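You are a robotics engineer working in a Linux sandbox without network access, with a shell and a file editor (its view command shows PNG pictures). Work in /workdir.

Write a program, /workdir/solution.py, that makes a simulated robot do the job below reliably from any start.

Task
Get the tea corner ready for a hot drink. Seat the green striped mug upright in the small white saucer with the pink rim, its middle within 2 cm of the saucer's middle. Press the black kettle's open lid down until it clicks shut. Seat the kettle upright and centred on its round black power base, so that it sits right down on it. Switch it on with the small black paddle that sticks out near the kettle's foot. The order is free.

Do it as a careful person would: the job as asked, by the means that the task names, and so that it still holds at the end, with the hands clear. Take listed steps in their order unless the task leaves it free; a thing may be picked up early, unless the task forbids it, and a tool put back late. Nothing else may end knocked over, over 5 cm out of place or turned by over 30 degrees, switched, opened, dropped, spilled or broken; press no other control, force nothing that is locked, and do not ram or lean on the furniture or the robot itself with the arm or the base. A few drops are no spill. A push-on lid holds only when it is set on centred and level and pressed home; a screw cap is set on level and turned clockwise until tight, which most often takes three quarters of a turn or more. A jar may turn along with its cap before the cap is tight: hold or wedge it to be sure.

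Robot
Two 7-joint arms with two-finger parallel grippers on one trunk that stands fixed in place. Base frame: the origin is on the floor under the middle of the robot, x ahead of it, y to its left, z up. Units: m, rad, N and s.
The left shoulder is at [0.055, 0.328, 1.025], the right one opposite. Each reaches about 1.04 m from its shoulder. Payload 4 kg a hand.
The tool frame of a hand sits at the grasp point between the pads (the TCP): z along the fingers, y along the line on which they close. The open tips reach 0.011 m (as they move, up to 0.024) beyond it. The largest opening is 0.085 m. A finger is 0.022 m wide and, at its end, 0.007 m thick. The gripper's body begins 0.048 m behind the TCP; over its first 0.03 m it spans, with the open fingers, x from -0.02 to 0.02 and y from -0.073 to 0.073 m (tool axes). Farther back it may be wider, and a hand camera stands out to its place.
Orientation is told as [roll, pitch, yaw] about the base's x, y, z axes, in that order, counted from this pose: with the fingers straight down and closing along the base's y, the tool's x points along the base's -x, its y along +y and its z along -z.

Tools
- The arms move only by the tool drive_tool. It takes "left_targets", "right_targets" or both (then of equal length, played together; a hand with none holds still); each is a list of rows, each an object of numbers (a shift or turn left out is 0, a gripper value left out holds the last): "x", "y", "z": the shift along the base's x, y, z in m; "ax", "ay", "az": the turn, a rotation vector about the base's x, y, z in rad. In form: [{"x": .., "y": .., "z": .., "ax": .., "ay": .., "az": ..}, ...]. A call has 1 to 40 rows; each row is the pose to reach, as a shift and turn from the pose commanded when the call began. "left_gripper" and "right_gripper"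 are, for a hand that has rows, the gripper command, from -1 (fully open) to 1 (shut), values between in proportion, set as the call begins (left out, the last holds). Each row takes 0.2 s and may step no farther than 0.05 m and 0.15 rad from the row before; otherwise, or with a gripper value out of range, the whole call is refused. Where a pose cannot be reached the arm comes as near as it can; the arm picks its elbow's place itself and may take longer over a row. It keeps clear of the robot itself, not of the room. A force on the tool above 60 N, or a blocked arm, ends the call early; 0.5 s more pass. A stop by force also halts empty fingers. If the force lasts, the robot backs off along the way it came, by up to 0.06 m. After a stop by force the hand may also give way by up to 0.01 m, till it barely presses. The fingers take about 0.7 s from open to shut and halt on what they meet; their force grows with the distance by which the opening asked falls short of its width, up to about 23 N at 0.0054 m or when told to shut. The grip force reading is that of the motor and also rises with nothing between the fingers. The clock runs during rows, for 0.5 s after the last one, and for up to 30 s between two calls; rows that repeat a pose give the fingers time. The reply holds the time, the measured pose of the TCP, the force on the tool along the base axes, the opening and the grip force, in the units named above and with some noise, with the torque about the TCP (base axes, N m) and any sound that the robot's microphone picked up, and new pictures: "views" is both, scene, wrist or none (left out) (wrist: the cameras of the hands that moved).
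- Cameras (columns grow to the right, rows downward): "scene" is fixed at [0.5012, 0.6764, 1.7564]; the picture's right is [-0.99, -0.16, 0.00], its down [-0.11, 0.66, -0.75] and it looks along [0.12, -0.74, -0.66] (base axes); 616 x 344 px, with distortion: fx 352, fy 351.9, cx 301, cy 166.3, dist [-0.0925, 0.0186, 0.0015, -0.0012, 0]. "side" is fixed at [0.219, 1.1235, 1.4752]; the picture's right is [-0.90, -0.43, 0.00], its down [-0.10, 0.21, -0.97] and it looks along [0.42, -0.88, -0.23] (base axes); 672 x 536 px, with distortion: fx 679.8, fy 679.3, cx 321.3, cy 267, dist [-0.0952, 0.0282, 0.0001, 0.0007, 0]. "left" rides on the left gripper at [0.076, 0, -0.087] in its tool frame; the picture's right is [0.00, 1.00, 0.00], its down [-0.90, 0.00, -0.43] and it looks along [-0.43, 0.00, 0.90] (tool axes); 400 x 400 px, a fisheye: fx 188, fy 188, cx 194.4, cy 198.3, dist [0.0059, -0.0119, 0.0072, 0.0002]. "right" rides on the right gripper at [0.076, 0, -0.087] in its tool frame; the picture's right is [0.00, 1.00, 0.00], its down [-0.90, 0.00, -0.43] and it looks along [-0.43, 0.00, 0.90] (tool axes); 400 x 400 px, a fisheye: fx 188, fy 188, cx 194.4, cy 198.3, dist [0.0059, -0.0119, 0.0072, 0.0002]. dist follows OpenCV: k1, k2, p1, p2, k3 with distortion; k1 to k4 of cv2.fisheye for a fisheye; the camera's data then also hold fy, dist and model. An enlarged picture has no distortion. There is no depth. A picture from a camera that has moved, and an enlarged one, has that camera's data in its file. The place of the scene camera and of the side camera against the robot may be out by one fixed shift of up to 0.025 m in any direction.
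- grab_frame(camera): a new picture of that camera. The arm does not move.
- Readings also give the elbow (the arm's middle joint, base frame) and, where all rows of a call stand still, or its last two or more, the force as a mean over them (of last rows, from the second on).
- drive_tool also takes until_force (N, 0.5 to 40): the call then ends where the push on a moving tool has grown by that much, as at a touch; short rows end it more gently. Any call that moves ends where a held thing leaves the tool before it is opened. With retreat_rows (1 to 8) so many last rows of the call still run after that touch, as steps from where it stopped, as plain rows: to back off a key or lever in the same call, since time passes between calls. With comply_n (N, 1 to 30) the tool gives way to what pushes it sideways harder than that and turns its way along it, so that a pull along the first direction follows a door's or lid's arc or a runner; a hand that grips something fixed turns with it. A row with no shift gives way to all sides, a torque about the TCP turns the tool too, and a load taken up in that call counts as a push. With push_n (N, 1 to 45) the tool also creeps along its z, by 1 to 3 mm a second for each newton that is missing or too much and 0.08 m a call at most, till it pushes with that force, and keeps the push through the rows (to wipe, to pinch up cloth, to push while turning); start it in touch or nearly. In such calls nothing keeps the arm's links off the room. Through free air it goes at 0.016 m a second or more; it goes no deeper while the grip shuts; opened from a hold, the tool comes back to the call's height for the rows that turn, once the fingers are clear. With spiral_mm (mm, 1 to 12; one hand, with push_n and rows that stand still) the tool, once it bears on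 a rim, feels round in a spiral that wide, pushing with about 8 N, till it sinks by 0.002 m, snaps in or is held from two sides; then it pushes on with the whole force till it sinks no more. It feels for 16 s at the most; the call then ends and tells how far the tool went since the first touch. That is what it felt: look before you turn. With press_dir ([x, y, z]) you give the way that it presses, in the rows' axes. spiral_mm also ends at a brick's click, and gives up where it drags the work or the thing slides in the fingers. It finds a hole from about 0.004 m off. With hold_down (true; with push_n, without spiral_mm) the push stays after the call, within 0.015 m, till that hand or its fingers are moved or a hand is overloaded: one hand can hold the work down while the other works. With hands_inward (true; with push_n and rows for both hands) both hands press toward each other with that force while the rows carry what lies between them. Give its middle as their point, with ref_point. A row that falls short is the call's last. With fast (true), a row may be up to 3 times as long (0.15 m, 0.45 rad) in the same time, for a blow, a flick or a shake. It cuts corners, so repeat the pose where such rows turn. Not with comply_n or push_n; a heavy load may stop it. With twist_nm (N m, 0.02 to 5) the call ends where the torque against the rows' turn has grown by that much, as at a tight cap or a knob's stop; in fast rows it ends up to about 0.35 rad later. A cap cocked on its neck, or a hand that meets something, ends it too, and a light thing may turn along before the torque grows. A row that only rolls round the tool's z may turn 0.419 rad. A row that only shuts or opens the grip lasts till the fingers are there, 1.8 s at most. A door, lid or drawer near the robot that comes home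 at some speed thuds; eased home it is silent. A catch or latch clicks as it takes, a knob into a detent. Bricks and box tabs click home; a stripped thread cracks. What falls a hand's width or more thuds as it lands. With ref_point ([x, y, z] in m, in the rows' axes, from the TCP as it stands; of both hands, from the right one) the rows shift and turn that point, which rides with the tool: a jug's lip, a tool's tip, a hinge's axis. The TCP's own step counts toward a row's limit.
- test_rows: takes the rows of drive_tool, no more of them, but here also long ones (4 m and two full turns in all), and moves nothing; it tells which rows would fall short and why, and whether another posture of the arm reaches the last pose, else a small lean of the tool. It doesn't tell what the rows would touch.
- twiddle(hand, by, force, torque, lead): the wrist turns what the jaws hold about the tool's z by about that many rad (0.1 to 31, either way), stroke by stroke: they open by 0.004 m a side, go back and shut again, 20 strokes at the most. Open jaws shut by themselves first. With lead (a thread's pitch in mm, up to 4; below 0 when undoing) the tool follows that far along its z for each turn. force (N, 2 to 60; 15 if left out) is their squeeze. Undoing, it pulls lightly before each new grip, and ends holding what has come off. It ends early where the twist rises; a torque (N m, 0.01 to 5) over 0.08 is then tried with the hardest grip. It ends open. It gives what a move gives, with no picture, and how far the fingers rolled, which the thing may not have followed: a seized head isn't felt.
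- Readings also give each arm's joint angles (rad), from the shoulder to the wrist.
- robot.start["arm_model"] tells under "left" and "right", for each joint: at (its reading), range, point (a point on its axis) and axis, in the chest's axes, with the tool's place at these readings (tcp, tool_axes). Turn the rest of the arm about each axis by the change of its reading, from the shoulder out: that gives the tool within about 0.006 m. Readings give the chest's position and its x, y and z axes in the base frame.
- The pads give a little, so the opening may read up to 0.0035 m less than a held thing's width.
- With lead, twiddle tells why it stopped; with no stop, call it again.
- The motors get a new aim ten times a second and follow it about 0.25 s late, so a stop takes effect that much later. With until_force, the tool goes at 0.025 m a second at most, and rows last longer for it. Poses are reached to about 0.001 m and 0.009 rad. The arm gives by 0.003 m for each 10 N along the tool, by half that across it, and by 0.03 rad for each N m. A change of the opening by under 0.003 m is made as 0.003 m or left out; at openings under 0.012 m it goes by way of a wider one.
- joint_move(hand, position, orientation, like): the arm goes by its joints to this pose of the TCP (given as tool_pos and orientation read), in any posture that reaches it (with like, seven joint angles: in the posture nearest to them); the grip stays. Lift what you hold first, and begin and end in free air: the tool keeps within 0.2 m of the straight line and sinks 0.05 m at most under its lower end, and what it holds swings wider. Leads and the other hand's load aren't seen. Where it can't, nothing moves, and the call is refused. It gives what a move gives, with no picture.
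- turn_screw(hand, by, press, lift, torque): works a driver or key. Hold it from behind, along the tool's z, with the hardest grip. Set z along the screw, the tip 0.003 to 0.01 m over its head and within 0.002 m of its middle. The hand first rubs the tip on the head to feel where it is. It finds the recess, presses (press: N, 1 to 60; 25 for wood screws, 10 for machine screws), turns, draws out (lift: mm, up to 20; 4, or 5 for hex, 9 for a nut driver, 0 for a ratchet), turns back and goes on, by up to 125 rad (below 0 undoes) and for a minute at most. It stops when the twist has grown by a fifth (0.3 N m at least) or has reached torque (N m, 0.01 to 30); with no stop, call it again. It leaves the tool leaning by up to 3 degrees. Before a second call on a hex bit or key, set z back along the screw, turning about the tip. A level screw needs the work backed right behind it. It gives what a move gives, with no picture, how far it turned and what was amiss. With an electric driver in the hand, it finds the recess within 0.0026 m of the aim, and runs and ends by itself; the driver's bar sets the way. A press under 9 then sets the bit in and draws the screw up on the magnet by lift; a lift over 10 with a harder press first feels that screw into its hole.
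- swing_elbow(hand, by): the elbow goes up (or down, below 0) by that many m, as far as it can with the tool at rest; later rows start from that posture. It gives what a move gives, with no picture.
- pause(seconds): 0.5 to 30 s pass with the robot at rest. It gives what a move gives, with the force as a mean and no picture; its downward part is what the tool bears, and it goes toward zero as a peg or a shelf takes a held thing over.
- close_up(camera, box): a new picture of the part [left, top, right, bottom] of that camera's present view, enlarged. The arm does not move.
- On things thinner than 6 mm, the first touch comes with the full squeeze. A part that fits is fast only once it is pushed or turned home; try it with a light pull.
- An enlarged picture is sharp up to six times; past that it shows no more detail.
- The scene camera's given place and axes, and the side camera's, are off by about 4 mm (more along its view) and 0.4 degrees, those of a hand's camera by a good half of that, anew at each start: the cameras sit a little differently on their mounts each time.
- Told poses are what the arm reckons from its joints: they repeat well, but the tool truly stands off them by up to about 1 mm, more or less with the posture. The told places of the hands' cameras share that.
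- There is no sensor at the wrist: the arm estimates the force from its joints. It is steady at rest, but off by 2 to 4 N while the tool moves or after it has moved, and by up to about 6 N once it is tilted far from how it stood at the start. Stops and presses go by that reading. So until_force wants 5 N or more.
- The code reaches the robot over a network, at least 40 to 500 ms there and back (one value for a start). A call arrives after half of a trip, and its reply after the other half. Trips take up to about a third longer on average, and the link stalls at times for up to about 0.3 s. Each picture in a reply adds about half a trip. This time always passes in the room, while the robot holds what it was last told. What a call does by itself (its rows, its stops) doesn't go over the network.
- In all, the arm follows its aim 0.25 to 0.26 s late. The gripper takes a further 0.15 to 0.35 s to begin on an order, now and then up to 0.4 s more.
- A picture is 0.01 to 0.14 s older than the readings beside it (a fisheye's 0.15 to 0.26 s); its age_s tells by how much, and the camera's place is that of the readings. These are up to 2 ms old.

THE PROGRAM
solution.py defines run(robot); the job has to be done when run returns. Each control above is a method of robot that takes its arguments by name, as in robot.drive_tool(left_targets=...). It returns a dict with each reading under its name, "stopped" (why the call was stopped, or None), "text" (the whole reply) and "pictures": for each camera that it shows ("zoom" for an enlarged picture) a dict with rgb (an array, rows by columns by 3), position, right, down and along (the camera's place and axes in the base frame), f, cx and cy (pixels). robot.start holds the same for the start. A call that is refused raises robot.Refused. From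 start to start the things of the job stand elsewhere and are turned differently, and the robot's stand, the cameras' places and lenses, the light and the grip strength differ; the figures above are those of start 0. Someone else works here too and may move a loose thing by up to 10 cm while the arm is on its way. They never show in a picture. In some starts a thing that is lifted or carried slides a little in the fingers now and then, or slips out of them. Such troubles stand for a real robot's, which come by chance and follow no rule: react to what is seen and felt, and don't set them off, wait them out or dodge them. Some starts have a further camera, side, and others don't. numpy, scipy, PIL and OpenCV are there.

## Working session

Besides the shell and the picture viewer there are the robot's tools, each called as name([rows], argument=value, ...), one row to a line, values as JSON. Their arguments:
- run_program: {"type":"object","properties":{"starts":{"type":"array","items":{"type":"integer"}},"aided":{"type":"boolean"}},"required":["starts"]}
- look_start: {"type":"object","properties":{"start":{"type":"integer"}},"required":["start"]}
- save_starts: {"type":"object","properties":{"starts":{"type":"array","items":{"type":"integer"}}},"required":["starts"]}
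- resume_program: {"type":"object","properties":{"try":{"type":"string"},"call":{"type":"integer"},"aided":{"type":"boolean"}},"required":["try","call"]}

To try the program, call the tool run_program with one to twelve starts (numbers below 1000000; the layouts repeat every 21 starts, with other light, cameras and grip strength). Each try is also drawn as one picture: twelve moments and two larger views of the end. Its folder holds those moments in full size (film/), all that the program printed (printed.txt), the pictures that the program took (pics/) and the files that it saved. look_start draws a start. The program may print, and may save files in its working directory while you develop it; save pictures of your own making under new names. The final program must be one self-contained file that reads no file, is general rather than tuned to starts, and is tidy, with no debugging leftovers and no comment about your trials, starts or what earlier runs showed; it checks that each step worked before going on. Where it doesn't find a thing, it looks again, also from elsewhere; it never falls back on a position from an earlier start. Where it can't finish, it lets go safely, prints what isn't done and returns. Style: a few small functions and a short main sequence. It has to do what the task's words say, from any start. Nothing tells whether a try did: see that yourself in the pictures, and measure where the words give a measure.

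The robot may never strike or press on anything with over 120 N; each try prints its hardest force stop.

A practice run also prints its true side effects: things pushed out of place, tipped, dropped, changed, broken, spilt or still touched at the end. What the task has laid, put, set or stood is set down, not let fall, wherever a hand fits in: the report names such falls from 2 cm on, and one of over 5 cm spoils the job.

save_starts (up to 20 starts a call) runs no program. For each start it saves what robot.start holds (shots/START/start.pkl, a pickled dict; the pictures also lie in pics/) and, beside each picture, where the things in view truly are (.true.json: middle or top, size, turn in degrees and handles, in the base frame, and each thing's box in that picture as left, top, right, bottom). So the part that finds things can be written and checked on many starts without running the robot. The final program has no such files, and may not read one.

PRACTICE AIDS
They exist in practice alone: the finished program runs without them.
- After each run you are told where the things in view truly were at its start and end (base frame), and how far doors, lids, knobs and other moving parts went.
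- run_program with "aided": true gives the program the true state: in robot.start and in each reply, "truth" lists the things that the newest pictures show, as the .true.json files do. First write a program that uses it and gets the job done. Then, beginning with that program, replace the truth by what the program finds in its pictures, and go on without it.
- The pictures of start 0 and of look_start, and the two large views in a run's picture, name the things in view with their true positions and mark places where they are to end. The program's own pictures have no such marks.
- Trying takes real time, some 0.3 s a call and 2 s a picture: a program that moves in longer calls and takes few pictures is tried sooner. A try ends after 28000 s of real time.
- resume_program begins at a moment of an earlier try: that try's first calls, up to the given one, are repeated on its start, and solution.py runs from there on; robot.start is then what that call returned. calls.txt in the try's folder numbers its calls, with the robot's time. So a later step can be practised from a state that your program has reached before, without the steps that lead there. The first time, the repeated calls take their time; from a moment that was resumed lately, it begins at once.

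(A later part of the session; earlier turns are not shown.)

```bash
cd /workdir && for r in runs/024*; do grep "BASE\|SEATED\|V held\|PRINT" $r/log.txt | cut -c1-130; done
```

```text
109   V held #53 kettle [0.67  0.012 0.986] yaw -140 lean 1.4 M0.40 0.66z 0.21 ERR [ 4. -4. -4.] [-1.  0. -1.]
115   V held #56 kettle [ 0.679 -0.147  0.996] yaw -135 lean 3.9 M0.35 0.63z 0.17 ERR [2. 4. 3.] [ 2. -1.  1.]
126   V held #61 kettle [ 0.687 -0.347  0.986] yaw -130 lean 1.0 M0.45 0.60z 0.27 ERR [5. 1. 3.] [ 1. -2.  1.]
126 BASE {'name': 'kettle base', 'top': [0.776, -0.26, 0.962], 'size': [0.02, 0.02], 'yaw': 12.0}
131   V held #66 kettle [ 0.755 -0.36   0.975] yaw -131 lean 0.6 M0.51 0.74z 0.26 ERR [5. 2. 2.] [ 1. -2.  1.]
131 BASE {'name': 'kettle base', 'top': [0.776, -0.26, 0.962], 'size': [0.02, 0.02], 'yaw': 12.0}
137   V held #71 kettle [ 0.822 -0.304  0.977] yaw -131 lean 0.5 M0.43 0.61z 0.27 ERR [3. 2. 2.] [ 1. -1.  1.]
137 BASE {'name': 'kettle base', 'top': [0.796, -0.262, 0.962], 'size': [0.02, 0.02], 'yaw': 1.0}
141   V held #76 kettle [ 0.811 -0.26   0.98 ] yaw -134 lean 3.6 M0.47 0.65z 0.22 ERR [ 3. 15.  5.] [ 5. -2.  3.]
141 BASE {'name': 'kettle base', 'top': [0.802, -0.261, 0.962], 'size': [0.02, 0.02], 'yaw': -4.0}
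146   V held #81 kettle [ 0.808 -0.264  0.973] yaw -131 lean 1.7 M0.48 0.68z 0.21 ERR [ 3. 10.  2.] [ 3. -1.  2.]
150   V held #86 kettle [ 0.809 -0.258  0.977] yaw -131 lean 1.3 M0.49 0.67z 0.22 ERR [ 4. 12.  5.] [ 4. -2.  2.]
163   SEATED kettle off 10.5 lean 0.0 TRUE off 5.1 z 17.0 lean 0.0
163 PRINT Seat the kettle on its base: the kettle does not stand in the middle of the power base.
187 PRINT Switch the kettle on: the kettle is not on its base.
187 PRINT Not done: Seat the kettle on its base; Switch the kettle on.
98   V held #53 kettle [0.668 0.015 0.99 ] yaw -140 lean 0.7 M0.44 0.71z 0.24 ERR [-1. -0.  1.] [-0.  1. -1.]
103   V held #56 kettle [ 0.683 -0.15   0.995] yaw -137 lean 3.6 M0.38 0.68z 0.20 ERR [3. 4. 3.] [ 2. -1. -2.]
112   V held #61 kettle [ 0.683 -0.349  0.984] yaw -132 lean 1.7 M0.42 0.57z 0.27 ERR [ 3. -2.  1.] [ 0.  0. -4.]
112 BASE {'name': 'kettle base', 'top': [0.776, -0.26, 0.962], 'size': [0.02, 0.02], 'yaw': 12.0}
116   V held #66 kettle [ 0.746 -0.36   0.977] yaw -127 lean 0.7 M0.47 0.69z 0.27 ERR [-1.  2.  1.] [ 0.  1. -0.]
116 BASE {'name': 'kettle base', 'top': [0.776, -0.26, 0.962], 'size': [0.02, 0.02], 'yaw': 12.0}
120   V held #71 kettle [ 0.816 -0.303  0.975] yaw -130 lean 1.0 M0.47 0.67z 0.30 ERR [-0.  2.  2.] [ 0. -0. -1.]
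120 BASE {'name': 'kettle base', 'top': [0.795, -0.262, 0.962], 'size': [0.02, 0.02], 'yaw': 0.0}
123   V held #76 kettle [ 0.802 -0.267  0.979] yaw -132 lean 0.7 M0.42 0.60z 0.20 ERR [-9. 13.  4.] [2. 2. 4.]
123 BASE {'name': 'kettle base', 'top': [0.8, -0.261, 0.962], 'size': [0.02, 0.02], 'yaw': -3.0}
126   V held #81 kettle [ 0.806 -0.263  0.977] yaw -132 lean 1.3 M0.44 0.65z 0.20 ERR [-5. 12.  4.] [3. 1. 2.]
129   V held #86 kettle [ 0.805 -0.262  0.972] yaw -131 lean 1.1 M0.48 0.69z 0.21 ERR [-4. 12.  3.] [3. 1. 2.]
140   SEATED kettle off 8.3 lean 0.0 TRUE off 10.6 z 17.8 lean 1.7
199 PRINT The tea corner is ready.
```

```bash
cd /workdir && ls && cat p_head.py p_vision.py
```

```text
aid1.py
aid2.py
c1.py
c2.py
c3.py
dev.py
e2.py
ev.py
final.py
kl.py
lg.sh
mk.sh
mkx.py
mot0.py
old1
old2
old3
old4
old5
p_debug.py
p_hand.py
p_head.py
p_job.py
p_vision.py
pics
runs
sh2.py
shots
show.py
sm.sh
solution.py
start0
t1.py
t10.py
t11.py
t12.py
t13.py
t14.py
t15.py
t16.py
t17.py
t18.py
t19.py
t2.py
t20.py
t21.py
t22.py
t23.py
t24.py
t25.py
t26.py
t27.py
t28.py
t29.py
t3.py
t30.py
t31.py
t32.pkl
t32.py
t33.pkl
t33.py
t4.py
t5.py
t6.py
t7.py
t8.py
t9.py
tab.py
tab.txt
tiles.py
v
"""Get the tea corner ready: shut the kettle, seat it, switch it on, and put the mug in its saucer."""
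from collections import Counter, namedtuple
from contextlib import suppress

import cv2
import numpy as np
from scipy.ndimage import map_coordinates
from scipy.optimize import least_squares
from scipy.spatial.transform import Rotation

rad = np.radians
UP = np.array([0.0, 0.0, 1.0])
COUNTER = 0.945
RANDOM = np.random.default_rng(0)

Pose = namedtuple("Pose", "pos rot")


class Trouble(Exception):
    """A step could not be carried out."""


# ---------------------------------------------------------------- geometry

def level(angle):
    return np.stack([np.cos(angle), np.sin(angle), np.zeros_like(angle)], -1)


def heading(vector):
    return np.arctan2(vector[..., 1], vector[..., 0])


def wrap(angle):
    return (angle + np.pi) % (2 * np.pi) - np.pi


def turn(vector):
    return Rotation.from_rotvec(vector).as_matrix()


def turn_between(start, end):
    return Rotation.from_matrix(end @ start.T).as_rotvec()


def facing(azimuth, tilt):
    """Tool axes with the fingers pointing along azimuth, tilted down, and the camera on top."""
    z = level(azimuth) * np.cos(tilt) - UP * np.sin(tilt)
    x = level(azimuth) * np.sin(tilt) + UP * np.cos(tilt)
    return np.c_[x, np.cross(z, x), z]


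def place(pose, point):
    return pose.pos + pose.rot @ point


def between(start, end, share):
    return Pose(start.pos + share * (end.pos - start.pos), turn(share * turn_between(start.rot, end.rot)) @ start.rot)


def riding(pose, start, end):
    """Where the pose gets to as it rides along with something that goes from start to end."""
    swing = end.rot @ start.rot.T
    return Pose(end.pos + swing @ (pose.pos - start.pos), swing @ pose.rot)


def upright(pose, height, angle):
    """Above the pose at a height over the counter, and turned to the angle."""
    return Pose(np.r_[pose.pos[:2], COUNTER + height], turn(UP * angle))


def yaw(pose):
    return heading(pose.rot[:, 0])


def lean(pose):
    return np.arccos(min(pose.rot[2, 2], 1.0))


def apart(a, b):
    return np.linalg.norm((a.pos - b.pos)[:2])


# ---------------------------------------------------------------- shapes of the things
# Each thing's frame has its origin under the middle of its foot, and x toward its handle.
# An edge is a row of: point, tangent, outward hint, radius, and how deep the thing is behind it.

def edges(corners, radius=None, spacing=0.012):
    """The two sides of a rod along the corners or, without a radius, the border of a plate."""
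    corners = np.asarray(corners, float)
    run = np.r_[0, np.cumsum(np.linalg.norm(np.diff(corners, axis=0), axis=1))]
    marks = np.linspace(0, run[-1], round(run[-1] / spacing) + 1)
    path = np.array([np.interp(marks, run, axis) for axis in corners.T]).T
    points, tangents = (path[1:] + path[:-1]) / 2, np.diff(path, axis=0) / marks[1]
    ones = np.ones((len(points), 1))
    if radius is None:
        return np.c_[points, tangents, points - points.mean(0), 0 * ones, ones]
    return np.vstack([np.c_[points, way * tangents, 0 * points, radius * ones, radius * ones] for way in (1, -1)])


def ring(radius, height):
    return radius * level(np.linspace(0, 2 * np.pi, 49)) + height * UP


def cone_edges(eyes, r0, z0, r1, z1, count=14):
    """The outline of an upright, cut-off cone, as seen from each of the eyes."""
    slope = (r1 - r0) / (z1 - z0)
    front, eye_height = heading(eyes)[:, None], eyes[:, 2:]
    half = np.arccos(np.clip((r0 + slope * (eye_height - z0)) / np.hypot(eyes[:, :1], eyes[:, 1:2]), -1, 1))
    arc = np.linspace(-0.95, 0.95, count)
    rise = np.linspace(0.04, 0.96, int((z1 - z0) / 0.01))
    top = np.where(eye_height > z1, front + np.pi + arc * (np.pi - half), front + arc * half)
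    out = level(np.hstack([front + arc * half, top, front - half + 0 * rise, front + half + 0 * rise]))
    share = np.r_[0 * arc, 0 * arc + 1, rise, rise][:, None]
    points = out * (r0 + share * (r1 - r0)) + UP * (z0 + share * (z1 - z0))
    tangents = np.where(share % 1 == 0, np.cross(UP, out) * np.where(share, 1, half[..., None] / 2), UP + slope * out)
    ones = np.ones_like(points[..., :1])
    return np.concatenate([points, tangents, points - UP * (z0 + z1) / 2, 0 * ones, ones], -1)


def behind_cone(points, rays, r0, z0, r1, z1):
    """Which points are hidden by an upright cone, given the rays from the eye to them."""
    rays = rays / np.linalg.norm(rays[..., :2], axis=-1, keepdims=True)
    past_axis = (points * rays)[..., :2].sum(-1)
    chord = min(r0, r1) ** 2 - (points[..., :2] ** 2).sum(-1) + past_axis ** 2
    past_wall = past_axis - np.sqrt(np.abs(chord))
    return (chord > 0) & (past_wall > 0.015) & (points[..., 2] - past_wall * rays[..., 2] < z1)


def on_lid(points, opening):
    """Points of the shut lid, swung open about its hinge."""
    return HINGE + (np.asarray(points) - HINGE) @ turn([0, opening, 0]).T


Shape = namedtuple("Shape", "name cue cone edges middle size")

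HINGE = np.array([0.059, 0, 0.209])
LID_OPEN = rad(82)
KNOB = np.array([-0.012, 0, 0.239])
GRIP = np.array([0.115, 0, 0.125])
PADDLE = turn(UP * rad(-60))

HANDLE = edges([[0.071, 0, 0.1885], [0.0925, 0, 0.189], [0.105, 0, 0.182], [0.1105, 0, 0.173], [0.1125, 0, 0.162],
                [0.1185, 0, 0.075], [0.1155, 0, 0.062], [0.1045, 0, 0.0505], [0.081, 0, 0.043]], 0.0098)
SWITCH = edges(np.array([[0.097, -0.013, 0.022], [0.1225, -0.013, 0.022], [0.1225, 0.013, 0.022],
                         [0.097, 0.013, 0.022]]) @ PADDLE.T, spacing=0.004)
LID = edges(on_lid(np.maximum(ring(0.058, 0.209), [-0.041, -1, 0]), LID_OPEN))

OPEN_KETTLE = Shape("kettle", "dark", (0.0735, 0.011, 0.056, 0.206), np.r_[HANDLE, SWITCH, LID], 0.16, 0.2)
KETTLE = Shape("kettle", "dark", (0.0735, 0.011, 0.0555, 0.211), np.r_[HANDLE, SWITCH], 0.11, 0.18)
BASE = Shape("power base", "dark", (0.085, 0.001, 0.085, 0.026), np.zeros((0, 11)), 0.01, 0.12)
MUG = Shape("mug", "green", (0.032, 0.011, 0.041, 0.096),
            np.r_[edges(ring(0.039, 0.094), 0.0015),
                  edges([[0.045, 0, 0.082], [0.066, 0, 0.083], [0.075, 0, 0.068], [0.068, 0, 0.042],
                         [0.045, 0, 0.024]], 0.003, 0.008)], 0.05, 0.11)
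HELD_MUG = Shape("mug", "green or dark", None, np.r_[edges(ring(0.0385, 0.094), 0.001, 0.008),
                                                       edges(ring(0.0308, 0.048), spacing=0.008)], 0.05, 0.11)
SAUCER = Shape("saucer", "pink", None, edges(ring(0.0495, 0.021), 0.001), 0.02, 0.09)


# ---------------------------------------------------------------- seeing

GLIMPSED, SEEN, SURELY_SEEN = 0.33, 0.45, 0.6
FINGER_HOLES = np.array([[0.0195, way * y, z] for way in (1, -1) for y, z in ((0.0296, -0.0579), (0.0240, -0.0645))])


def project(picture, rays):
    """Columns and rows of rays given in the camera's axes."""
    x, y, z = np.moveaxis(rays, -1, 0)
    scale = 1 / np.maximum(z, 1e-3)
    if "dist" in picture:
        aside = np.hypot(x, y) + 1e-9
        angle = np.arctan2(aside, z)
        scale = angle * np.polyval([*picture["dist"][::-1], 1], angle ** 2) / aside
    return (np.float32(picture["cx"] + picture["f"] * x * scale),
            np.float32(picture["cy"] + picture.get("fy", picture["f"]) * y * scale))


def camera_pose(picture):
    return Pose(picture["position"], np.c_[picture["right"], picture["down"], picture["along"]])


def lens_offset(picture, tool):
    """How far a hand's camera sits off its told place (tool axes), going by the holes in the open fingers."""
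    grey = cv2.GaussianBlur(picture["rgb"].mean(2), (0, 0), 1)
    holes = cv2.GaussianBlur(1 - grey / (cv2.morphologyEx(grey, cv2.MORPH_CLOSE, np.ones((9, 9))) + 1), (0, 0), 1)
    eye, axes = camera_pose(picture)
    offsets = 0.0004 * (np.indices((61, 61, 61)).reshape(3, -1).T - 30)
    columns, rows = project(picture, ((FINGER_HOLES - offsets[:, None]) @ tool.rot.T + tool.pos - eye) @ axes)
    return offsets[map_coordinates(holes, [rows, columns], order=1).prod(1).argmax()]


class View:
    """A picture of a hand's camera, without that hand's fingers and without another thing, the cover."""

    def __init__(self, picture, hand, cover=None):
        self.picture, (told, self.axes) = picture, camera_pose(picture)
        self.eye = told + hand.pose.rot @ hand.lens_offset
        rgb = picture["rgb"].astype(np.float32)
        usable = self.clear_of_fingers(hand) & (self.clear_of(*cover) if cover else True)
        grey = rgb.mean(2)
        usual = np.percentile(grey[usable] if usable.any() else grey, 60) + 1
        green = (rgb[..., 1] - rgb[..., 0]) / (grey + 0.3 * usual)
        dark = -np.minimum(grey / usual, 1) / 0.3
        cues = {"dark": dark, "green": green / 0.07, "pink": -green / 0.04, "green or dark": green / 0.07 + dark}
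        self.cues = {name: np.float32(np.where(usable, cue, np.nan)) for name, cue in cues.items()}

    def clear_of_fingers(self, hand):
        rows, columns = np.indices(self.picture["rgb"].shape[:2])
        flat = np.stack([columns - self.picture["cx"], rows - self.picture["cy"]], -1) / self.picture["f"]
        off = np.linalg.norm(flat, axis=-1) + 1e-9
        angle = off if "dist" in self.picture else np.arctan(off)
        rays = np.dstack([flat, off / np.tan(angle)]) @ self.axes.T @ hand.pose.rot
        clear = angle < 1.06
        for below_camera in (0.063, 0.076, 0.089):
            way = below_camera / np.maximum(-rays[..., 0], 1e-6)
            behind_tips, aside = 0.114 - 0.15 * hand.gap - way * rays[..., 2], abs(way * rays[..., 1]) - hand.gap / 2
            finger = (behind_tips > 0) & (aside > -0.003 - np.maximum(behind_tips - 0.035, 0) * 0.5)
            clear &= ~(finger & (aside < 0.014 + 0.9 * behind_tips) | (behind_tips > 0.06))
        return clear

    def clear_of(self, shape, pose):
        r0, z0, r1, z1 = shape.cone
        body = np.r_[ring(r0 + 0.004, z0 - 0.005), ring(r1 + 0.004, z1)] @ pose.rot.T + pose.pos
        hull = cv2.convexHull(np.int32(project(self.picture, (body - self.eye) @ self.axes)).T.clip(-9999, 9999))
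        return cv2.fillConvexPoly(np.ones(self.picture["rgb"].shape[:2], np.uint8), hull, 0) > 0

    def contrasts(self, shape, pos, rot, width):
        """For each pose and edge: how much more of the shape's cue lies inside than width (m) outside."""
        eyes = np.einsum("ni,nij->nj", self.eye - pos, rot)
        rows = np.broadcast_to(shape.edges, (len(pos), *shape.edges.shape))
        if shape.cone:
            rows = np.concatenate([cone_edges(eyes, *shape.cone), rows], 1)
        rays, radius, depth = rows[..., :3] - eyes[:, None], rows[..., 9:10], rows[..., 10:]
        normals, distance = np.cross(rows[..., 3:6], rays), np.linalg.norm(rays, axis=-1, keepdims=True)
        breadth = np.linalg.norm(normals, axis=-1, keepdims=True) + 1e-12
        normals /= breadth
        normals[(normals * rows[..., 6:9]).sum(-1) < 0] *= -1
        pixel = distance / self.picture["f"]
        reach = np.maximum(width, 1.2 * pixel)
        blur = np.mean(reach / pixel) / 2
        cue = cv2.GaussianBlur(self.cues[shape.cue], (2 * int(blur + 1) + 1,) * 2, blur)
        to_camera = rot.swapaxes(1, 2) @ self.axes
        inside, outside = (cv2.remap(cue, *project(self.picture, (rays + shift * normals) @ to_camera),
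                                     cv2.INTER_LINEAR, borderValue=np.nan)
                           for shift in (radius - np.minimum(reach, depth), radius + reach))
        hidden = (breadth < 0.35 * distance)[..., 0]
        if shape.cone:
            hidden |= behind_cone(rows[..., :3], rays, *shape.cone)
        return np.where(hidden, np.nan, np.maximum(np.tanh(inside - outside), -0.2))


def score(shape, views, near, pos, rot, width=0.002):
    """How well the outline fits at each of some poses near a place. Close views count most."""
    return sum(np.nansum(view.contrasts(shape, pos.reshape(-1, 3), rot.reshape(-1, 3, 3), width), 1)
               / np.linalg.norm(view.eye - near) ** 2 for view in views)


def match(shape, views, pose):
    """How well the outline shows at this pose, from 0 to 1."""
    seen = np.array([view.contrasts(shape, pose.pos[None], pose.rot[None], 0.004)[0] for view in views])
    counts = np.isfinite(seen).sum(1)
    weights = counts / [np.linalg.norm(view.eye - pose.pos) ** 2 for view in views] + 1e-9
    return np.average(np.nansum(seen, 1) / np.maximum(counts, 0.6 * seen.shape[1]), weights=weights)


def fit(shape, views, guess, spread, pivot=np.zeros(3), count=1500, rounds=14, trust=0.0):
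    """The pose whose outline best fits the views, within spread (3 shifts, 3 turns about pivot) of the guess.

    A pose at the end of one spread loses the share `trust` of its score.
    """
    def poses(changes):
        rot = guess.rot @ turn(changes[:, 3:])
        return guess.pos + (pivot + changes[:, :3]) @ guess.rot.T - rot @ pivot, rot

    spread = np.array(spread, float)
    changes = spread * RANDOM.uniform(-1, 1, (count, 6))
    for step in 0.75 ** np.arange(rounds):
        belief = np.exp(-trust * ((changes / (spread + 1e-9)) ** 2).sum(1))
        best = changes[np.argsort(-belief * score(shape, views, guess.pos, *poses(changes), 0.01 * step))[:15]]
        jitter = step * np.minimum(spread / 2, [0.012] * 3 + [0.06, 0.06, 0.15]) * RANDOM.normal(size=(180, 6))
        changes = np.r_[best, np.clip(np.repeat(best, 12, 0) + jitter, -spread, spread)]
    return Pose(*(part[0] for part in poses(best)))


def locate(shape, views, near, reach, count=8000):
    """The best upright pose within reach (x and y) of a place."""
    pose = fit(shape, views, Pose(near, np.eye(3)), [*reach, 0, 0, 0, np.pi], count=count, rounds=8)
    pose = fit(shape, views, pose, [0.01, 0.01, 0, 0, 0, np.pi], rounds=6)
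    return fit(shape, views, pose, [0.015, 0.015, 0, 0, 0, 0.2], count=300)


def tipped(shape, views, pose):
    """The leaning pose close to an upright one if that fits clearly better, or else the upright one."""
    leaning = fit(shape, views, pose, [0.03, 0.03, 0.015, 0.4, 0.4, 0.3], shape.middle * UP, 6000, 16, trust=0.1)
    return leaning if score(shape, views, pose.pos, *leaning) > 1.15 * score(shape, views, pose.pos, *pose) else pose
```

```bash
cd /workdir && cat p_hand.py p_job.py
```

```text
# ---------------------------------------------------------------- moving

ROW_NAMES = "x", "y", "z", "ax", "ay", "az"
TOOL_DOWN = np.diag([-1.0, 1.0, -1.0])
FINGERTIP = np.array([-0.011, 0, 0.024])
WIDE = 0.085
CLEAR_HEIGHT = COUNTER + 0.30


def backed(pose, distance):
    return Pose(pose.pos - distance * pose.rot[:, 2], pose.rot)


def raised(pose, distance):
    return Pose(pose.pos + distance * UP, pose.rot)


def tip_at(point, rot):
    return Pose(point - rot @ FINGERTIP, rot)


class Hand:
    def __init__(self, robot, side):
        self.robot, self.side = robot, side
        self.read(robot.start)
        model = robot.start["arm_model"][side]
        self.points = np.array(model["point"]) + robot.start["chest position"]
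        self.axes, self.limits = np.array(model["axis"]), np.array(model["range"])
        self.start_joints, self.start_pose, self.shoulder = np.array(model["at"]), self.pose, self.points[1]
        self.lens = robot.start["pictures"][side]
        eye, axes = camera_pose(self.lens)
        self.mount = Pose((eye - self.pose.pos) @ self.pose.rot, self.pose.rot.T @ axes)
        self.lens_offset = lens_offset(self.lens, self.pose)
        outward = np.sign(self.shoulder[1])
        self.home = Pose(np.array([0.42, 0.45 * outward, COUNTER + 0.32]), facing(rad(-30) * outward, rad(35)))
        self.holding = False

    def read(self, reply):
        rot = Rotation.from_euler("xyz", reply[f"{self.side}_orientation"]).as_matrix() @ TOOL_DOWN
        self.pose = Pose(np.array(reply[f"{self.side}_tool_pos"]), rot)
        self.gap, self.push = reply[f"{self.side}_finger_gap"], reply[f"{self.side}_ft_force"][2]
        self.stopped, self.clicks = reply.get("stopped"), reply.get("text", "").count("click")

    def look(self, shape, pose, cover):
        """A view from the hand, enlarged around the shape at the pose if that is in sight and not close by."""
        if pose:
            ray = (pose.pos + shape.middle * UP - place(self.pose, self.mount.pos)) @ self.pose.rot @ self.mount.rot
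            distance, middle = np.linalg.norm(ray), np.array(project(self.lens, ray))
            if distance > 2 * shape.size and ray[2] > 0.55 * distance:
                half = self.lens["f"] * shape.size / distance
                box = np.r_[middle - half, middle + half].clip(0, len(self.lens["rgb"])).astype(int).tolist()
                return View(self.robot.close_up(camera=self.side, box=box)["pictures"]["zoom"], self, cover)
        return View(self.robot.grab_frame(camera=self.side)["pictures"][self.side], self, cover)

    def posture(self, pose, bend=1):
        """Joint angles for the pose, elbow up and wrist bent down (1) or up (-1), and the strain in them."""
        def errors(joints):
            pos, rot = self.start_pose
            for point, swing in zip(self.points[::-1], turn(self.axes * (joints - self.start_joints)[:, None])[::-1]):
                pos, rot = point + swing @ (pos - point), swing @ rot
            return np.r_[100 * (pos - pose.pos), 20 * turn_between(rot, pose.rot),
                         [0.3, 0, 1, 0.7, 0.3, 0.4, 0.2] * (joints - easy)]

        easy = np.array([0, 0.4, -max(0, pose.rot[1, 2]) if bend < 0 else 0, 1.6, 0, 0.6 * bend, 0])
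        low, high = self.limits.T + [[0.2], [-0.2]]
        (low if bend > 0 else high)[5] = 0
        seeds = (easy + [0, 0, 0, 0, roll, 0.4 * bend, 0] for roll in (-1.2, 1.2))
        found = min((least_squares(errors, seed, bounds=(low, high)) for seed in seeds), key=lambda found: found.cost)
        return found.x, found.cost

    def above(self, pose):
        """The pose lifted clear of everything on the counter, and drawn in a little."""
        rise = max(0, CLEAR_HEIGHT - pose.pos[2])
        return Pose(pose.pos + rise * (UP + 0.4 * level(heading(self.shoulder - pose.pos))), pose.rot)

    def strain(self, pose, bend=1):
        return max(self.posture(p, bend)[1] for p in (pose, self.above(backed(pose, 0.1))))

    def drive(self, rows, gap=None, **options):
        """Rows of shift and turn from the pose commanded last; gap is the opening to take."""
        if gap is not None:
            options[f"{self.side}_gripper"] = float(np.clip(1 - 2 * gap / WIDE, -1, 1))
        options[f"{self.side}_targets"] = [dict(zip(ROW_NAMES, map(float, row))) for row in rows]
        self.read(self.robot.drive_tool(**options))

    def move(self, *poses, step=0.035, spin=0.1, **options):
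        """Go in straight lines through the poses."""
        rows, last = [], self.pose
        for pose in poses:
            shift, swing = pose.pos - last.pos, turn_between(last.rot, pose.rot)
            count = int(max(np.linalg.norm(shift) / step, np.linalg.norm(swing) / spin)) + 1
            rows += [between(last, pose, (row + 1) / count) for row in range(count)]
            last = pose
        for first in range(0, len(rows), 40):
            self.drive([np.r_[row.pos - self.pose.pos, turn_between(self.pose.rot, row.rot)]
                        for row in rows[first:first + 40]], **options)
            if self.stopped:
                break

    def reach(self, *poses, **options):
        """Move, and make sure that the hand got there."""
        self.move(*poses, **options)
        if self.stopped or np.linalg.norm(self.pose.pos - poses[-1].pos) > 0.012:
            raise Trouble(f"the {self.side} hand was held up ({self.stopped or 'out of reach'})")

    def travel(self, pose, bend=1, gap=None):
        """Go to the pose by way of the free air above the counter."""
        if self.pose.pos[2] < CLEAR_HEIGHT - 0.01:
            self.move(self.above(self.pose))
        high = self.above(pose)
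        orientation = Rotation.from_matrix(high.rot @ TOOL_DOWN).as_euler("xyz").tolist()
        try:
            self.read(self.robot.joint_move(hand=self.side, position=high.pos.tolist(), orientation=orientation,
                                            like=self.posture(high, bend)[0].tolist()))
        except self.robot.Refused:
            self.move(high)
        self.reach(pose, gap=gap)

    def go_home(self):
        if np.linalg.norm(self.pose.pos - self.home.pos) > 0.01:
            with suppress(Trouble):
                self.travel(self.home, gap=WIDE)

    def grasp(self, narrowest, widest):
        self.drive([[0]] * 7, gap=0)
        self.holding = True
        if not narrowest < self.gap < widest:
            raise Trouble(f"the {self.side} hand did not get a proper hold")

    def let_go(self):
        """Open a little and draw the fingers back."""
        self.drive([[0]] * 6, gap=self.gap + 0.024)
        self.holding = False
        self.move(backed(self.pose, 0.11), step=0.02)

    def press(self, depth, most):
        """Press down bit by bit till it clicks, and come up again. Tells whether it clicked and did not click back."""
        start, free, clicks, sunk = self.pose, self.push, 0, 0
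        while not clicks and self.push - free < most and start.pos[2] - self.pose.pos[2] < depth and sunk < 0.08:
            self.drive([[0, 0, -0.003], [0, 0, -0.006]])
            clicks, sunk = self.clicks, sunk + 0.006
        self.drive([[0, 0, z] for z in np.linspace(-0.002, sunk + 0.01, 7)])
        return clicks == 1 and not self.clicks


# ---------------------------------------------------------------- keeping track of the things

class Thing:
    """A thing's shape, where it is thought to be, the seat that it belongs on, and a match that nothing else gives."""

    def __init__(self, shape, seat=None, seat_height=0.0, unmistakable=SURELY_SEEN):
        self.shape, self.seat, self.seat_height, self.unmistakable = shape, seat, seat_height, unmistakable
        self.partner, self.pose = seat, None
        if seat:
            seat.partner = self

    def near_seat(self, pose, distance):
        return self.seat and self.seat.pose and apart(pose, self.seat.pose) < distance

    def standing(self, pose):
        """The thing as it would stand at the pose: on the counter or on its seat."""
        return upright(pose, self.seat_height if self.near_seat(pose, 0.06) else 0, yaw(pose))


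class Corner:
    """The two hands, the four things, and how the steps have gone."""

    def __init__(self, robot):
        self.left, self.right = self.hands = Hand(robot, "left"), Hand(robot, "right")
        self.base, self.saucer = Thing(BASE), Thing(SAUCER, unmistakable=0.39)
        self.kettle, self.mug = Thing(OPEN_KETTLE, self.base, 0.016), Thing(MUG, self.saucer, 0.007)
        self.tries, self.done, self.kettle_leans = Counter(), set(), False

    def look(self, thing, pose=None):
        """Both hands' views, enlarged around the pose if there is one, and without the thing's partner."""
        partner = thing.partner
        cover = (partner.shape, partner.pose) if partner.pose and partner.shape.cone else None
        return [hand.look(thing.shape, pose, cover) for hand in self.hands]

    def guesses(self, thing, anywhere):
        """Where the thing may be: at its last place, else around that or anywhere on the counter."""
        regions = [(np.array([0.7, y, COUNTER]), (0.25, 0.17)) for y in (0.45, 0.15, -0.15, -0.45) if anywhere]
        if thing.pose:
            regions.append((thing.standing(thing.pose).pos, (0.12, 0.12)))
            yield thing.pose
        views = self.look(thing)
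        found = [locate(thing.shape, views, *region) for region in regions]
        yield from sorted(found, key=lambda pose: -match(thing.shape, views, pose))[:2]

    def spot(self, thing, needed=GLIMPSED, anywhere=False):
        """Look closely at each guess, and keep the best. Tells whether the thing showed as well as needed."""
        best = needed
        for guess in self.guesses(thing, anywhere):
            views = self.look(thing, guess)
            pose = locate(thing.shape, views, thing.standing(guess).pos, (0.03, 0.03), count=2000)
            if thing.near_seat(pose, 0.17):
                pose = tipped(thing.shape, views, pose)
            quality = match(thing.shape, views, pose)
            if quality > best:
                thing.pose, best = pose, quality
            if quality > SURELY_SEEN:
                break
        return best > needed

    def find(self, thing):
        """Search the whole counter for the thing, from one lookout after another."""
        lookouts = [(self.left, 0.18), (self.right, -0.18), (self.left, 0.42), (self.right, -0.42)]
        while not self.spot(thing, SEEN if lookouts else GLIMPSED, anywhere=True):
            if not lookouts:
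                raise Trouble(f"the {thing.shape.name} can't be found")
            self.clear_hands()
            hand, y = lookouts.pop(0)
            hand.travel(Pose(np.array([0.5, y, COUNTER + 0.36]), facing(0, rad(42))))

    def has_moved(self, seat):
        """Whether a seat that should be covered surely shows elsewhere. If not, it keeps its place."""
        before = seat.pose
        self.spot(seat, seat.unmistakable)
        if apart(before, seat.pose) < 0.025:
            seat.pose = before
        return seat.pose is not before

    def find_with_seat(self, thing):
        self.find(thing)
        if not thing.near_seat(thing.pose, 0.1) or self.has_moved(thing.seat):
            self.find(thing.seat)

    def check_seated(self, thing, play, slant):
        """Look whether the thing stands upright in the middle of its seat."""
        self.find_with_seat(thing)
        if apart(thing.pose, thing.seat.pose) / play + lean(thing.pose) / slant > 1:
            raise Trouble(f"the {thing.shape.name} does not stand in the middle of the {thing.seat.shape.name}")

    def still_at(self, thing, pose):
        return self.spot(thing) and apart(pose, thing.pose) < 0.02 and abs(wrap(yaw(pose) - yaw(thing.pose))) < rad(15)

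    def approach(self, thing, plan, gap, bend=1):
        """Bring a hand close to its pose of work at the thing, planning anew whenever that stands otherwise."""
        for _ in range(4):
            planned = thing.standing(thing.pose)
            hand, work = plan(planned)
            (self.left if hand is self.right else self.right).go_home()
            hand.travel(backed(riding(work, planned, thing.pose), 0.1), bend, gap)
            if self.still_at(thing, planned):
                hand.reach(backed(riding(work, planned, thing.pose), 0.06), step=0.01, until_force=10)
                if self.still_at(thing, planned):
                    return hand, riding(work, planned, thing.pose)
            hand.move(backed(hand.pose, 0.05))
            self.find(thing)
        raise Trouble(f"the {thing.shape.name} does not stay in its place")

    def clear_hands(self):
        """Set down what is held, and take both hands home."""
        for hand in self.hands:
            if hand.holding:
                if hand.gap > 0.012:
                    hand.move(raised(hand.pose, -0.06), step=0.003, until_force=7)
                hand.let_go()
            elif hand.pose.pos[2] < COUNTER + 0.17:
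                hand.move(backed(hand.pose, 0.1), step=0.02)
        for hand in self.hands:
            hand.go_home()


def easiest_way(hands, point, azimuth, leeway, tilt):
    """The hand and pose that reach a point with little strain, pointing within leeway of the azimuth."""
    ways = [(hand, off, Pose(point, facing(azimuth + off, tilt)))
            for hand in hands for off in np.linspace(-leeway, leeway, 7)]
    hand, _, pose = min(ways, key=lambda way: way[0].strain(way[2]) + 0.3 * (way[1] / leeway) ** 2)
    return hand, pose


def carry(hand, thing, goal):
    """Bring the held thing to the goal, straight up first if it hangs lower than that."""
    rise = goal.pos[2] - thing.pose.pos[2]
    if rise > 0.005 and apart(thing.pose, goal) > 0.01:
        carry(hand, thing, raised(thing.pose, rise))
    way = [riding(hand.pose, thing.pose, between(thing.pose, goal, share)) for share in np.linspace(0.2, 1, 5)]
    hand.reach(*way, step=0.016, spin=0.05)
    thing.pose = goal
    if hand.gap < 0.015:
        raise Trouble(f"the {thing.shape.name} slipped out")


def short_of(start, goal, distance):
    """The pose on the way from start to goal that has so far still to go."""
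    return between(start, goal, max(0, 1 - distance / (apart(start, goal) + 1e-6)))


# ---------------------------------------------------------------- handling the kettle
# The fingers come from the side, rolled so that one wedges the handle from within, a little higher,
# and the other from without: the full kettle then can't swing forward between them.

WEDGE = rad(33)
KETTLE_CARRIED, KETTLE_LOW = 0.042, 0.029


def easiest_facing(hand, grip, kettle, base):
    """The least strain with which the gripped kettle stands on the base, paddle toward the robot, and its angle."""
    return min((hand.strain(riding(grip, kettle, upright(base, 0, rad(angle))), -1) + awkward, rad(angle))
               for angle, awkward in ((160, 0), (145, 1), (230, 0), (245, 1)))


def handle_grip(hand, kettle, base):
    """The grip on the handle that is easiest both where the kettle stands and on the base."""
    def grips():
        for side in (1, -1):
            for skew in rad([0, 15, 30]):
                rot = facing(yaw(kettle) - side * (np.pi / 2 + skew), rad(12)) @ turn([0, 0, -side * WEDGE])
                grip = Pose(place(kettle, GRIP), rot)
                yield max(hand.strain(grip, -1), easiest_facing(hand, grip, kettle, base)[0]) + 12 * skew, grip

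    return min(grips(), key=lambda way: way[0])[1]


def see_held_kettle(corner, hand):
    """Look how the kettle hangs in the hand."""
    kettle = corner.kettle
    views, guess = corner.look(kettle, kettle.pose), Pose(hand.pose.pos - kettle.pose.rot @ GRIP, kettle.pose.rot)
    kettle.pose = fit(KETTLE, views, guess, [0.004, 0.01, 0.04, 0.03, 0.15, 0.08], GRIP, 3000, trust=0.1)


def bring_over_base(corner, hand, angle):
    """Carry the kettle till it hangs just over the base, with the other hand looking on from the side."""
    kettle, base = corner.kettle, corner.base
    for to_go in (0.19, 0):
        see_held_kettle(corner, hand)
        carry(hand, kettle, short_of(kettle.pose, upright(base.pose, KETTLE_CARRIED, angle), to_go))
    corner.left.travel(Pose(base.pose.pos + 0.3 * level(rad(110)) + 0.22 * UP, facing(rad(-70), rad(18))))
    for _ in range(7):
        see_held_kettle(corner, hand)
        if not corner.spot(base, SEEN):
            carry(hand, kettle, upright(kettle.pose, 0.11, angle))
        elif apart(kettle.pose, base.pose) > 0.02 or lean(kettle.pose) > rad(6):
            carry(hand, kettle, upright(base.pose, KETTLE_CARRIED, angle))
        elif apart(kettle.pose, base.pose) > 0.004 or kettle.pose.pos[2] > COUNTER + KETTLE_LOW + 0.007:
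            carry(hand, kettle, upright(base.pose, KETTLE_LOW, angle))
        else:
            carry(hand, kettle, between(kettle.pose, upright(base.pose, KETTLE_LOW, angle), 0.5))
            return
    raise Trouble("the kettle could not be centred over the base")


# ---------------------------------------------------------------- handling the mug

MUG_WAIST, MUG_CARRIED = 0.068, 0.036


def mug_grip(corner, mug):
    """A grip near the handle's line; on every other try slantwise, from the free side where the saucer is."""
    azimuth, leeway = yaw(mug) + (np.pi if abs(yaw(mug)) > np.pi / 2 else 0), rad(40)
    if corner.tries[seat_mug] % 2 == 0:
        from_saucer = wrap(heading(mug.pos - corner.saucer.pose.pos) - azimuth)
        azimuth, leeway = azimuth + np.clip(from_saucer, -leeway, leeway), rad(3)
    return easiest_way([corner.left], mug.pos + MUG_WAIST * UP, azimuth, leeway, rad(50))


def see_held_mug(mug, hand, origin):
    """Look into the held mug. If it has slid down, take it clear of the saucer, where it can be gripped anew."""
    mug.pose = fit(HELD_MUG, [hand.look(HELD_MUG, None, None)], mug.pose, [0.012, 0.012, 0.045, 0, 0, 0], count=3000)
    if hand.pose.pos[2] - mug.pose.pos[2] > MUG_WAIST + 0.015:
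        if mug.near_seat(mug.pose, 0.08):
            carry(hand, mug, upright(short_of(origin, mug.seat.pose, 0.12), MUG_CARRIED, yaw(mug.pose)))
        raise Trouble("the mug slid down in the fingers")


def bring_over_saucer(corner, hand):
    """Carry the mug till it hangs over the saucer, with the hand turned so that it has the saucer in sight."""
    mug, saucer, origin = corner.mug, corner.saucer, corner.mug.pose
    azimuth = np.clip(heading(saucer.pose.pos - mug.pose.pos) + rad(45), rad(-80), rad(-35))
    angle = yaw(mug.pose) + azimuth - heading(hand.pose.rot[:, 2])
    for _ in range(3):
        see_held_mug(mug, hand, origin)
        carry(hand, mug, upright(short_of(mug.pose, saucer.pose, 0.14), MUG_CARRIED, angle))
        corner.spot(saucer, SEEN)
        for to_go in (0.09, 0, 0):
            see_held_mug(mug, hand, origin)
            carry(hand, mug, upright(short_of(mug.pose, saucer.pose, to_go), MUG_CARRIED, angle))
        if not corner.has_moved(saucer):
            return
    raise Trouble("the mug could not be centred over the saucer")


# ---------------------------------------------------------------- the steps

def shut_lid(corner):
    """Press the kettle's lid shut"""
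    def behind_lid(pose):
        return easiest_way(corner.hands, place(pose, [0.12, 0, 0.26]), yaw(pose) + np.pi, rad(50), rad(45))

    kettle = corner.kettle
    corner.find(kettle)
    hand, work = corner.approach(kettle, behind_lid, gap=0)
    knob = [on_lid(KNOB + 0.025 * UP, LID_OPEN)] + [on_lid(KNOB, angle) for angle in rad([82, 65, 45, 25, 12, 5])]
    behind, *sweep = (tip_at(place(kettle.pose, point), work.rot) for point in knob)
    hand.reach(behind, step=0.02)
    kettle.shape = KETTLE
    hand.move(*sweep, step=0.008, until_force=15)
    clicked = hand.clicks or hand.press(depth=0.035, most=46)
    hand.move(backed(raised(hand.pose, 0.03), 0.06))
    if not clicked:
        raise Trouble("the lid did not click")


def seat_kettle(corner):
    """Seat the kettle on its base"""
    kettle, base, hand = corner.kettle, corner.base, corner.right
    corner.find_with_seat(kettle)
    _, grip = corner.approach(kettle, lambda pose: (hand, handle_grip(hand, pose, base.pose)), gap=0.062, bend=-1)
    hand.reach(grip, step=0.008, until_force=10)
    empty = hand.push
    hand.grasp(0.024, 0.05)
    _, angle = easiest_facing(hand, grip, kettle.pose, base.pose)
    carry(hand, kettle, upright(kettle.pose, KETTLE_CARRIED, yaw(kettle.pose)))
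    if empty - hand.push < 4:
        raise Trouble("the kettle did not come up")
    bring_over_base(corner, hand, angle)
    hand.move(raised(hand.pose, -0.03), step=0.002, until_force=10)
    hand.let_go()
    corner.check_seated(kettle, play=0.0095, slant=rad(9.5))
    corner.kettle_leans = lean(kettle.pose) > rad(2.5)


def seat_mug(corner):
    """Seat the mug in the saucer"""
    mug = corner.mug
    corner.find_with_seat(mug)
    hand, grip = corner.approach(mug, lambda pose: mug_grip(corner, pose), gap=WIDE)
    hand.reach(grip, step=0.008, until_force=8)
    hand.grasp(0.066, 0.083)
    carry(hand, mug, upright(mug.pose, MUG_CARRIED, yaw(mug.pose)))
    bring_over_saucer(corner, hand)
    hand.move(raised(hand.pose, -0.045), step=0.003, until_force=6)
    hand.let_go()
    corner.check_seated(mug, play=0.015, slant=rad(20))


def switch_on(corner):
    """Switch the kettle on"""
    def over_paddle(pose):
        point = place(pose, PADDLE @ [0.109, 0, 0.036])
        hand, way = easiest_way(corner.hands, point, heading(pose.pos - point), rad(45), rad(50))
        return hand, tip_at(*way)

    kettle = corner.kettle
    if seat_kettle not in corner.done:
        raise Trouble("the kettle is not on its base")
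    hand, work = corner.approach(kettle, over_paddle, gap=0)
    hand.reach(work, step=0.015)
    if not (kettle.near_seat(kettle.pose, 0.02) and hand.press(depth=0.03, most=22)):
        corner.done.remove(seat_kettle)
        raise Trouble("the paddle did not stay down, so the kettle is to be seated anew")


STEPS = shut_lid, seat_kettle, seat_mug, switch_on
MOST_TRIES = 5


def attempt(step, corner, robot):
    """Try a step, and leave the hands empty and at home."""
    corner.tries[step] += 1
    try:
        step(corner)
        corner.done.add(step)
    except (Trouble, robot.Refused) as trouble:
        print(f"{step.__doc__}: {trouble}.")
    corner.clear_hands()


def report(corner):
    undone = [step.__doc__ for step in STEPS if step not in corner.done]
    if seat_kettle in corner.done and corner.kettle_leans:
        undone.append("Get the kettle right down on its base: it is centred, but leans a little")
    print("Not done: " + "; ".join(undone) + "." if undone else "The tea corner is ready.")


def run(robot):
    corner = Corner(robot)
    corner.clear_hands()
    while pending := [step for step in STEPS if step not in corner.done and corner.tries[step] < MOST_TRIES]:
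        attempt(pending[0], corner, robot)
    report(corner)
```

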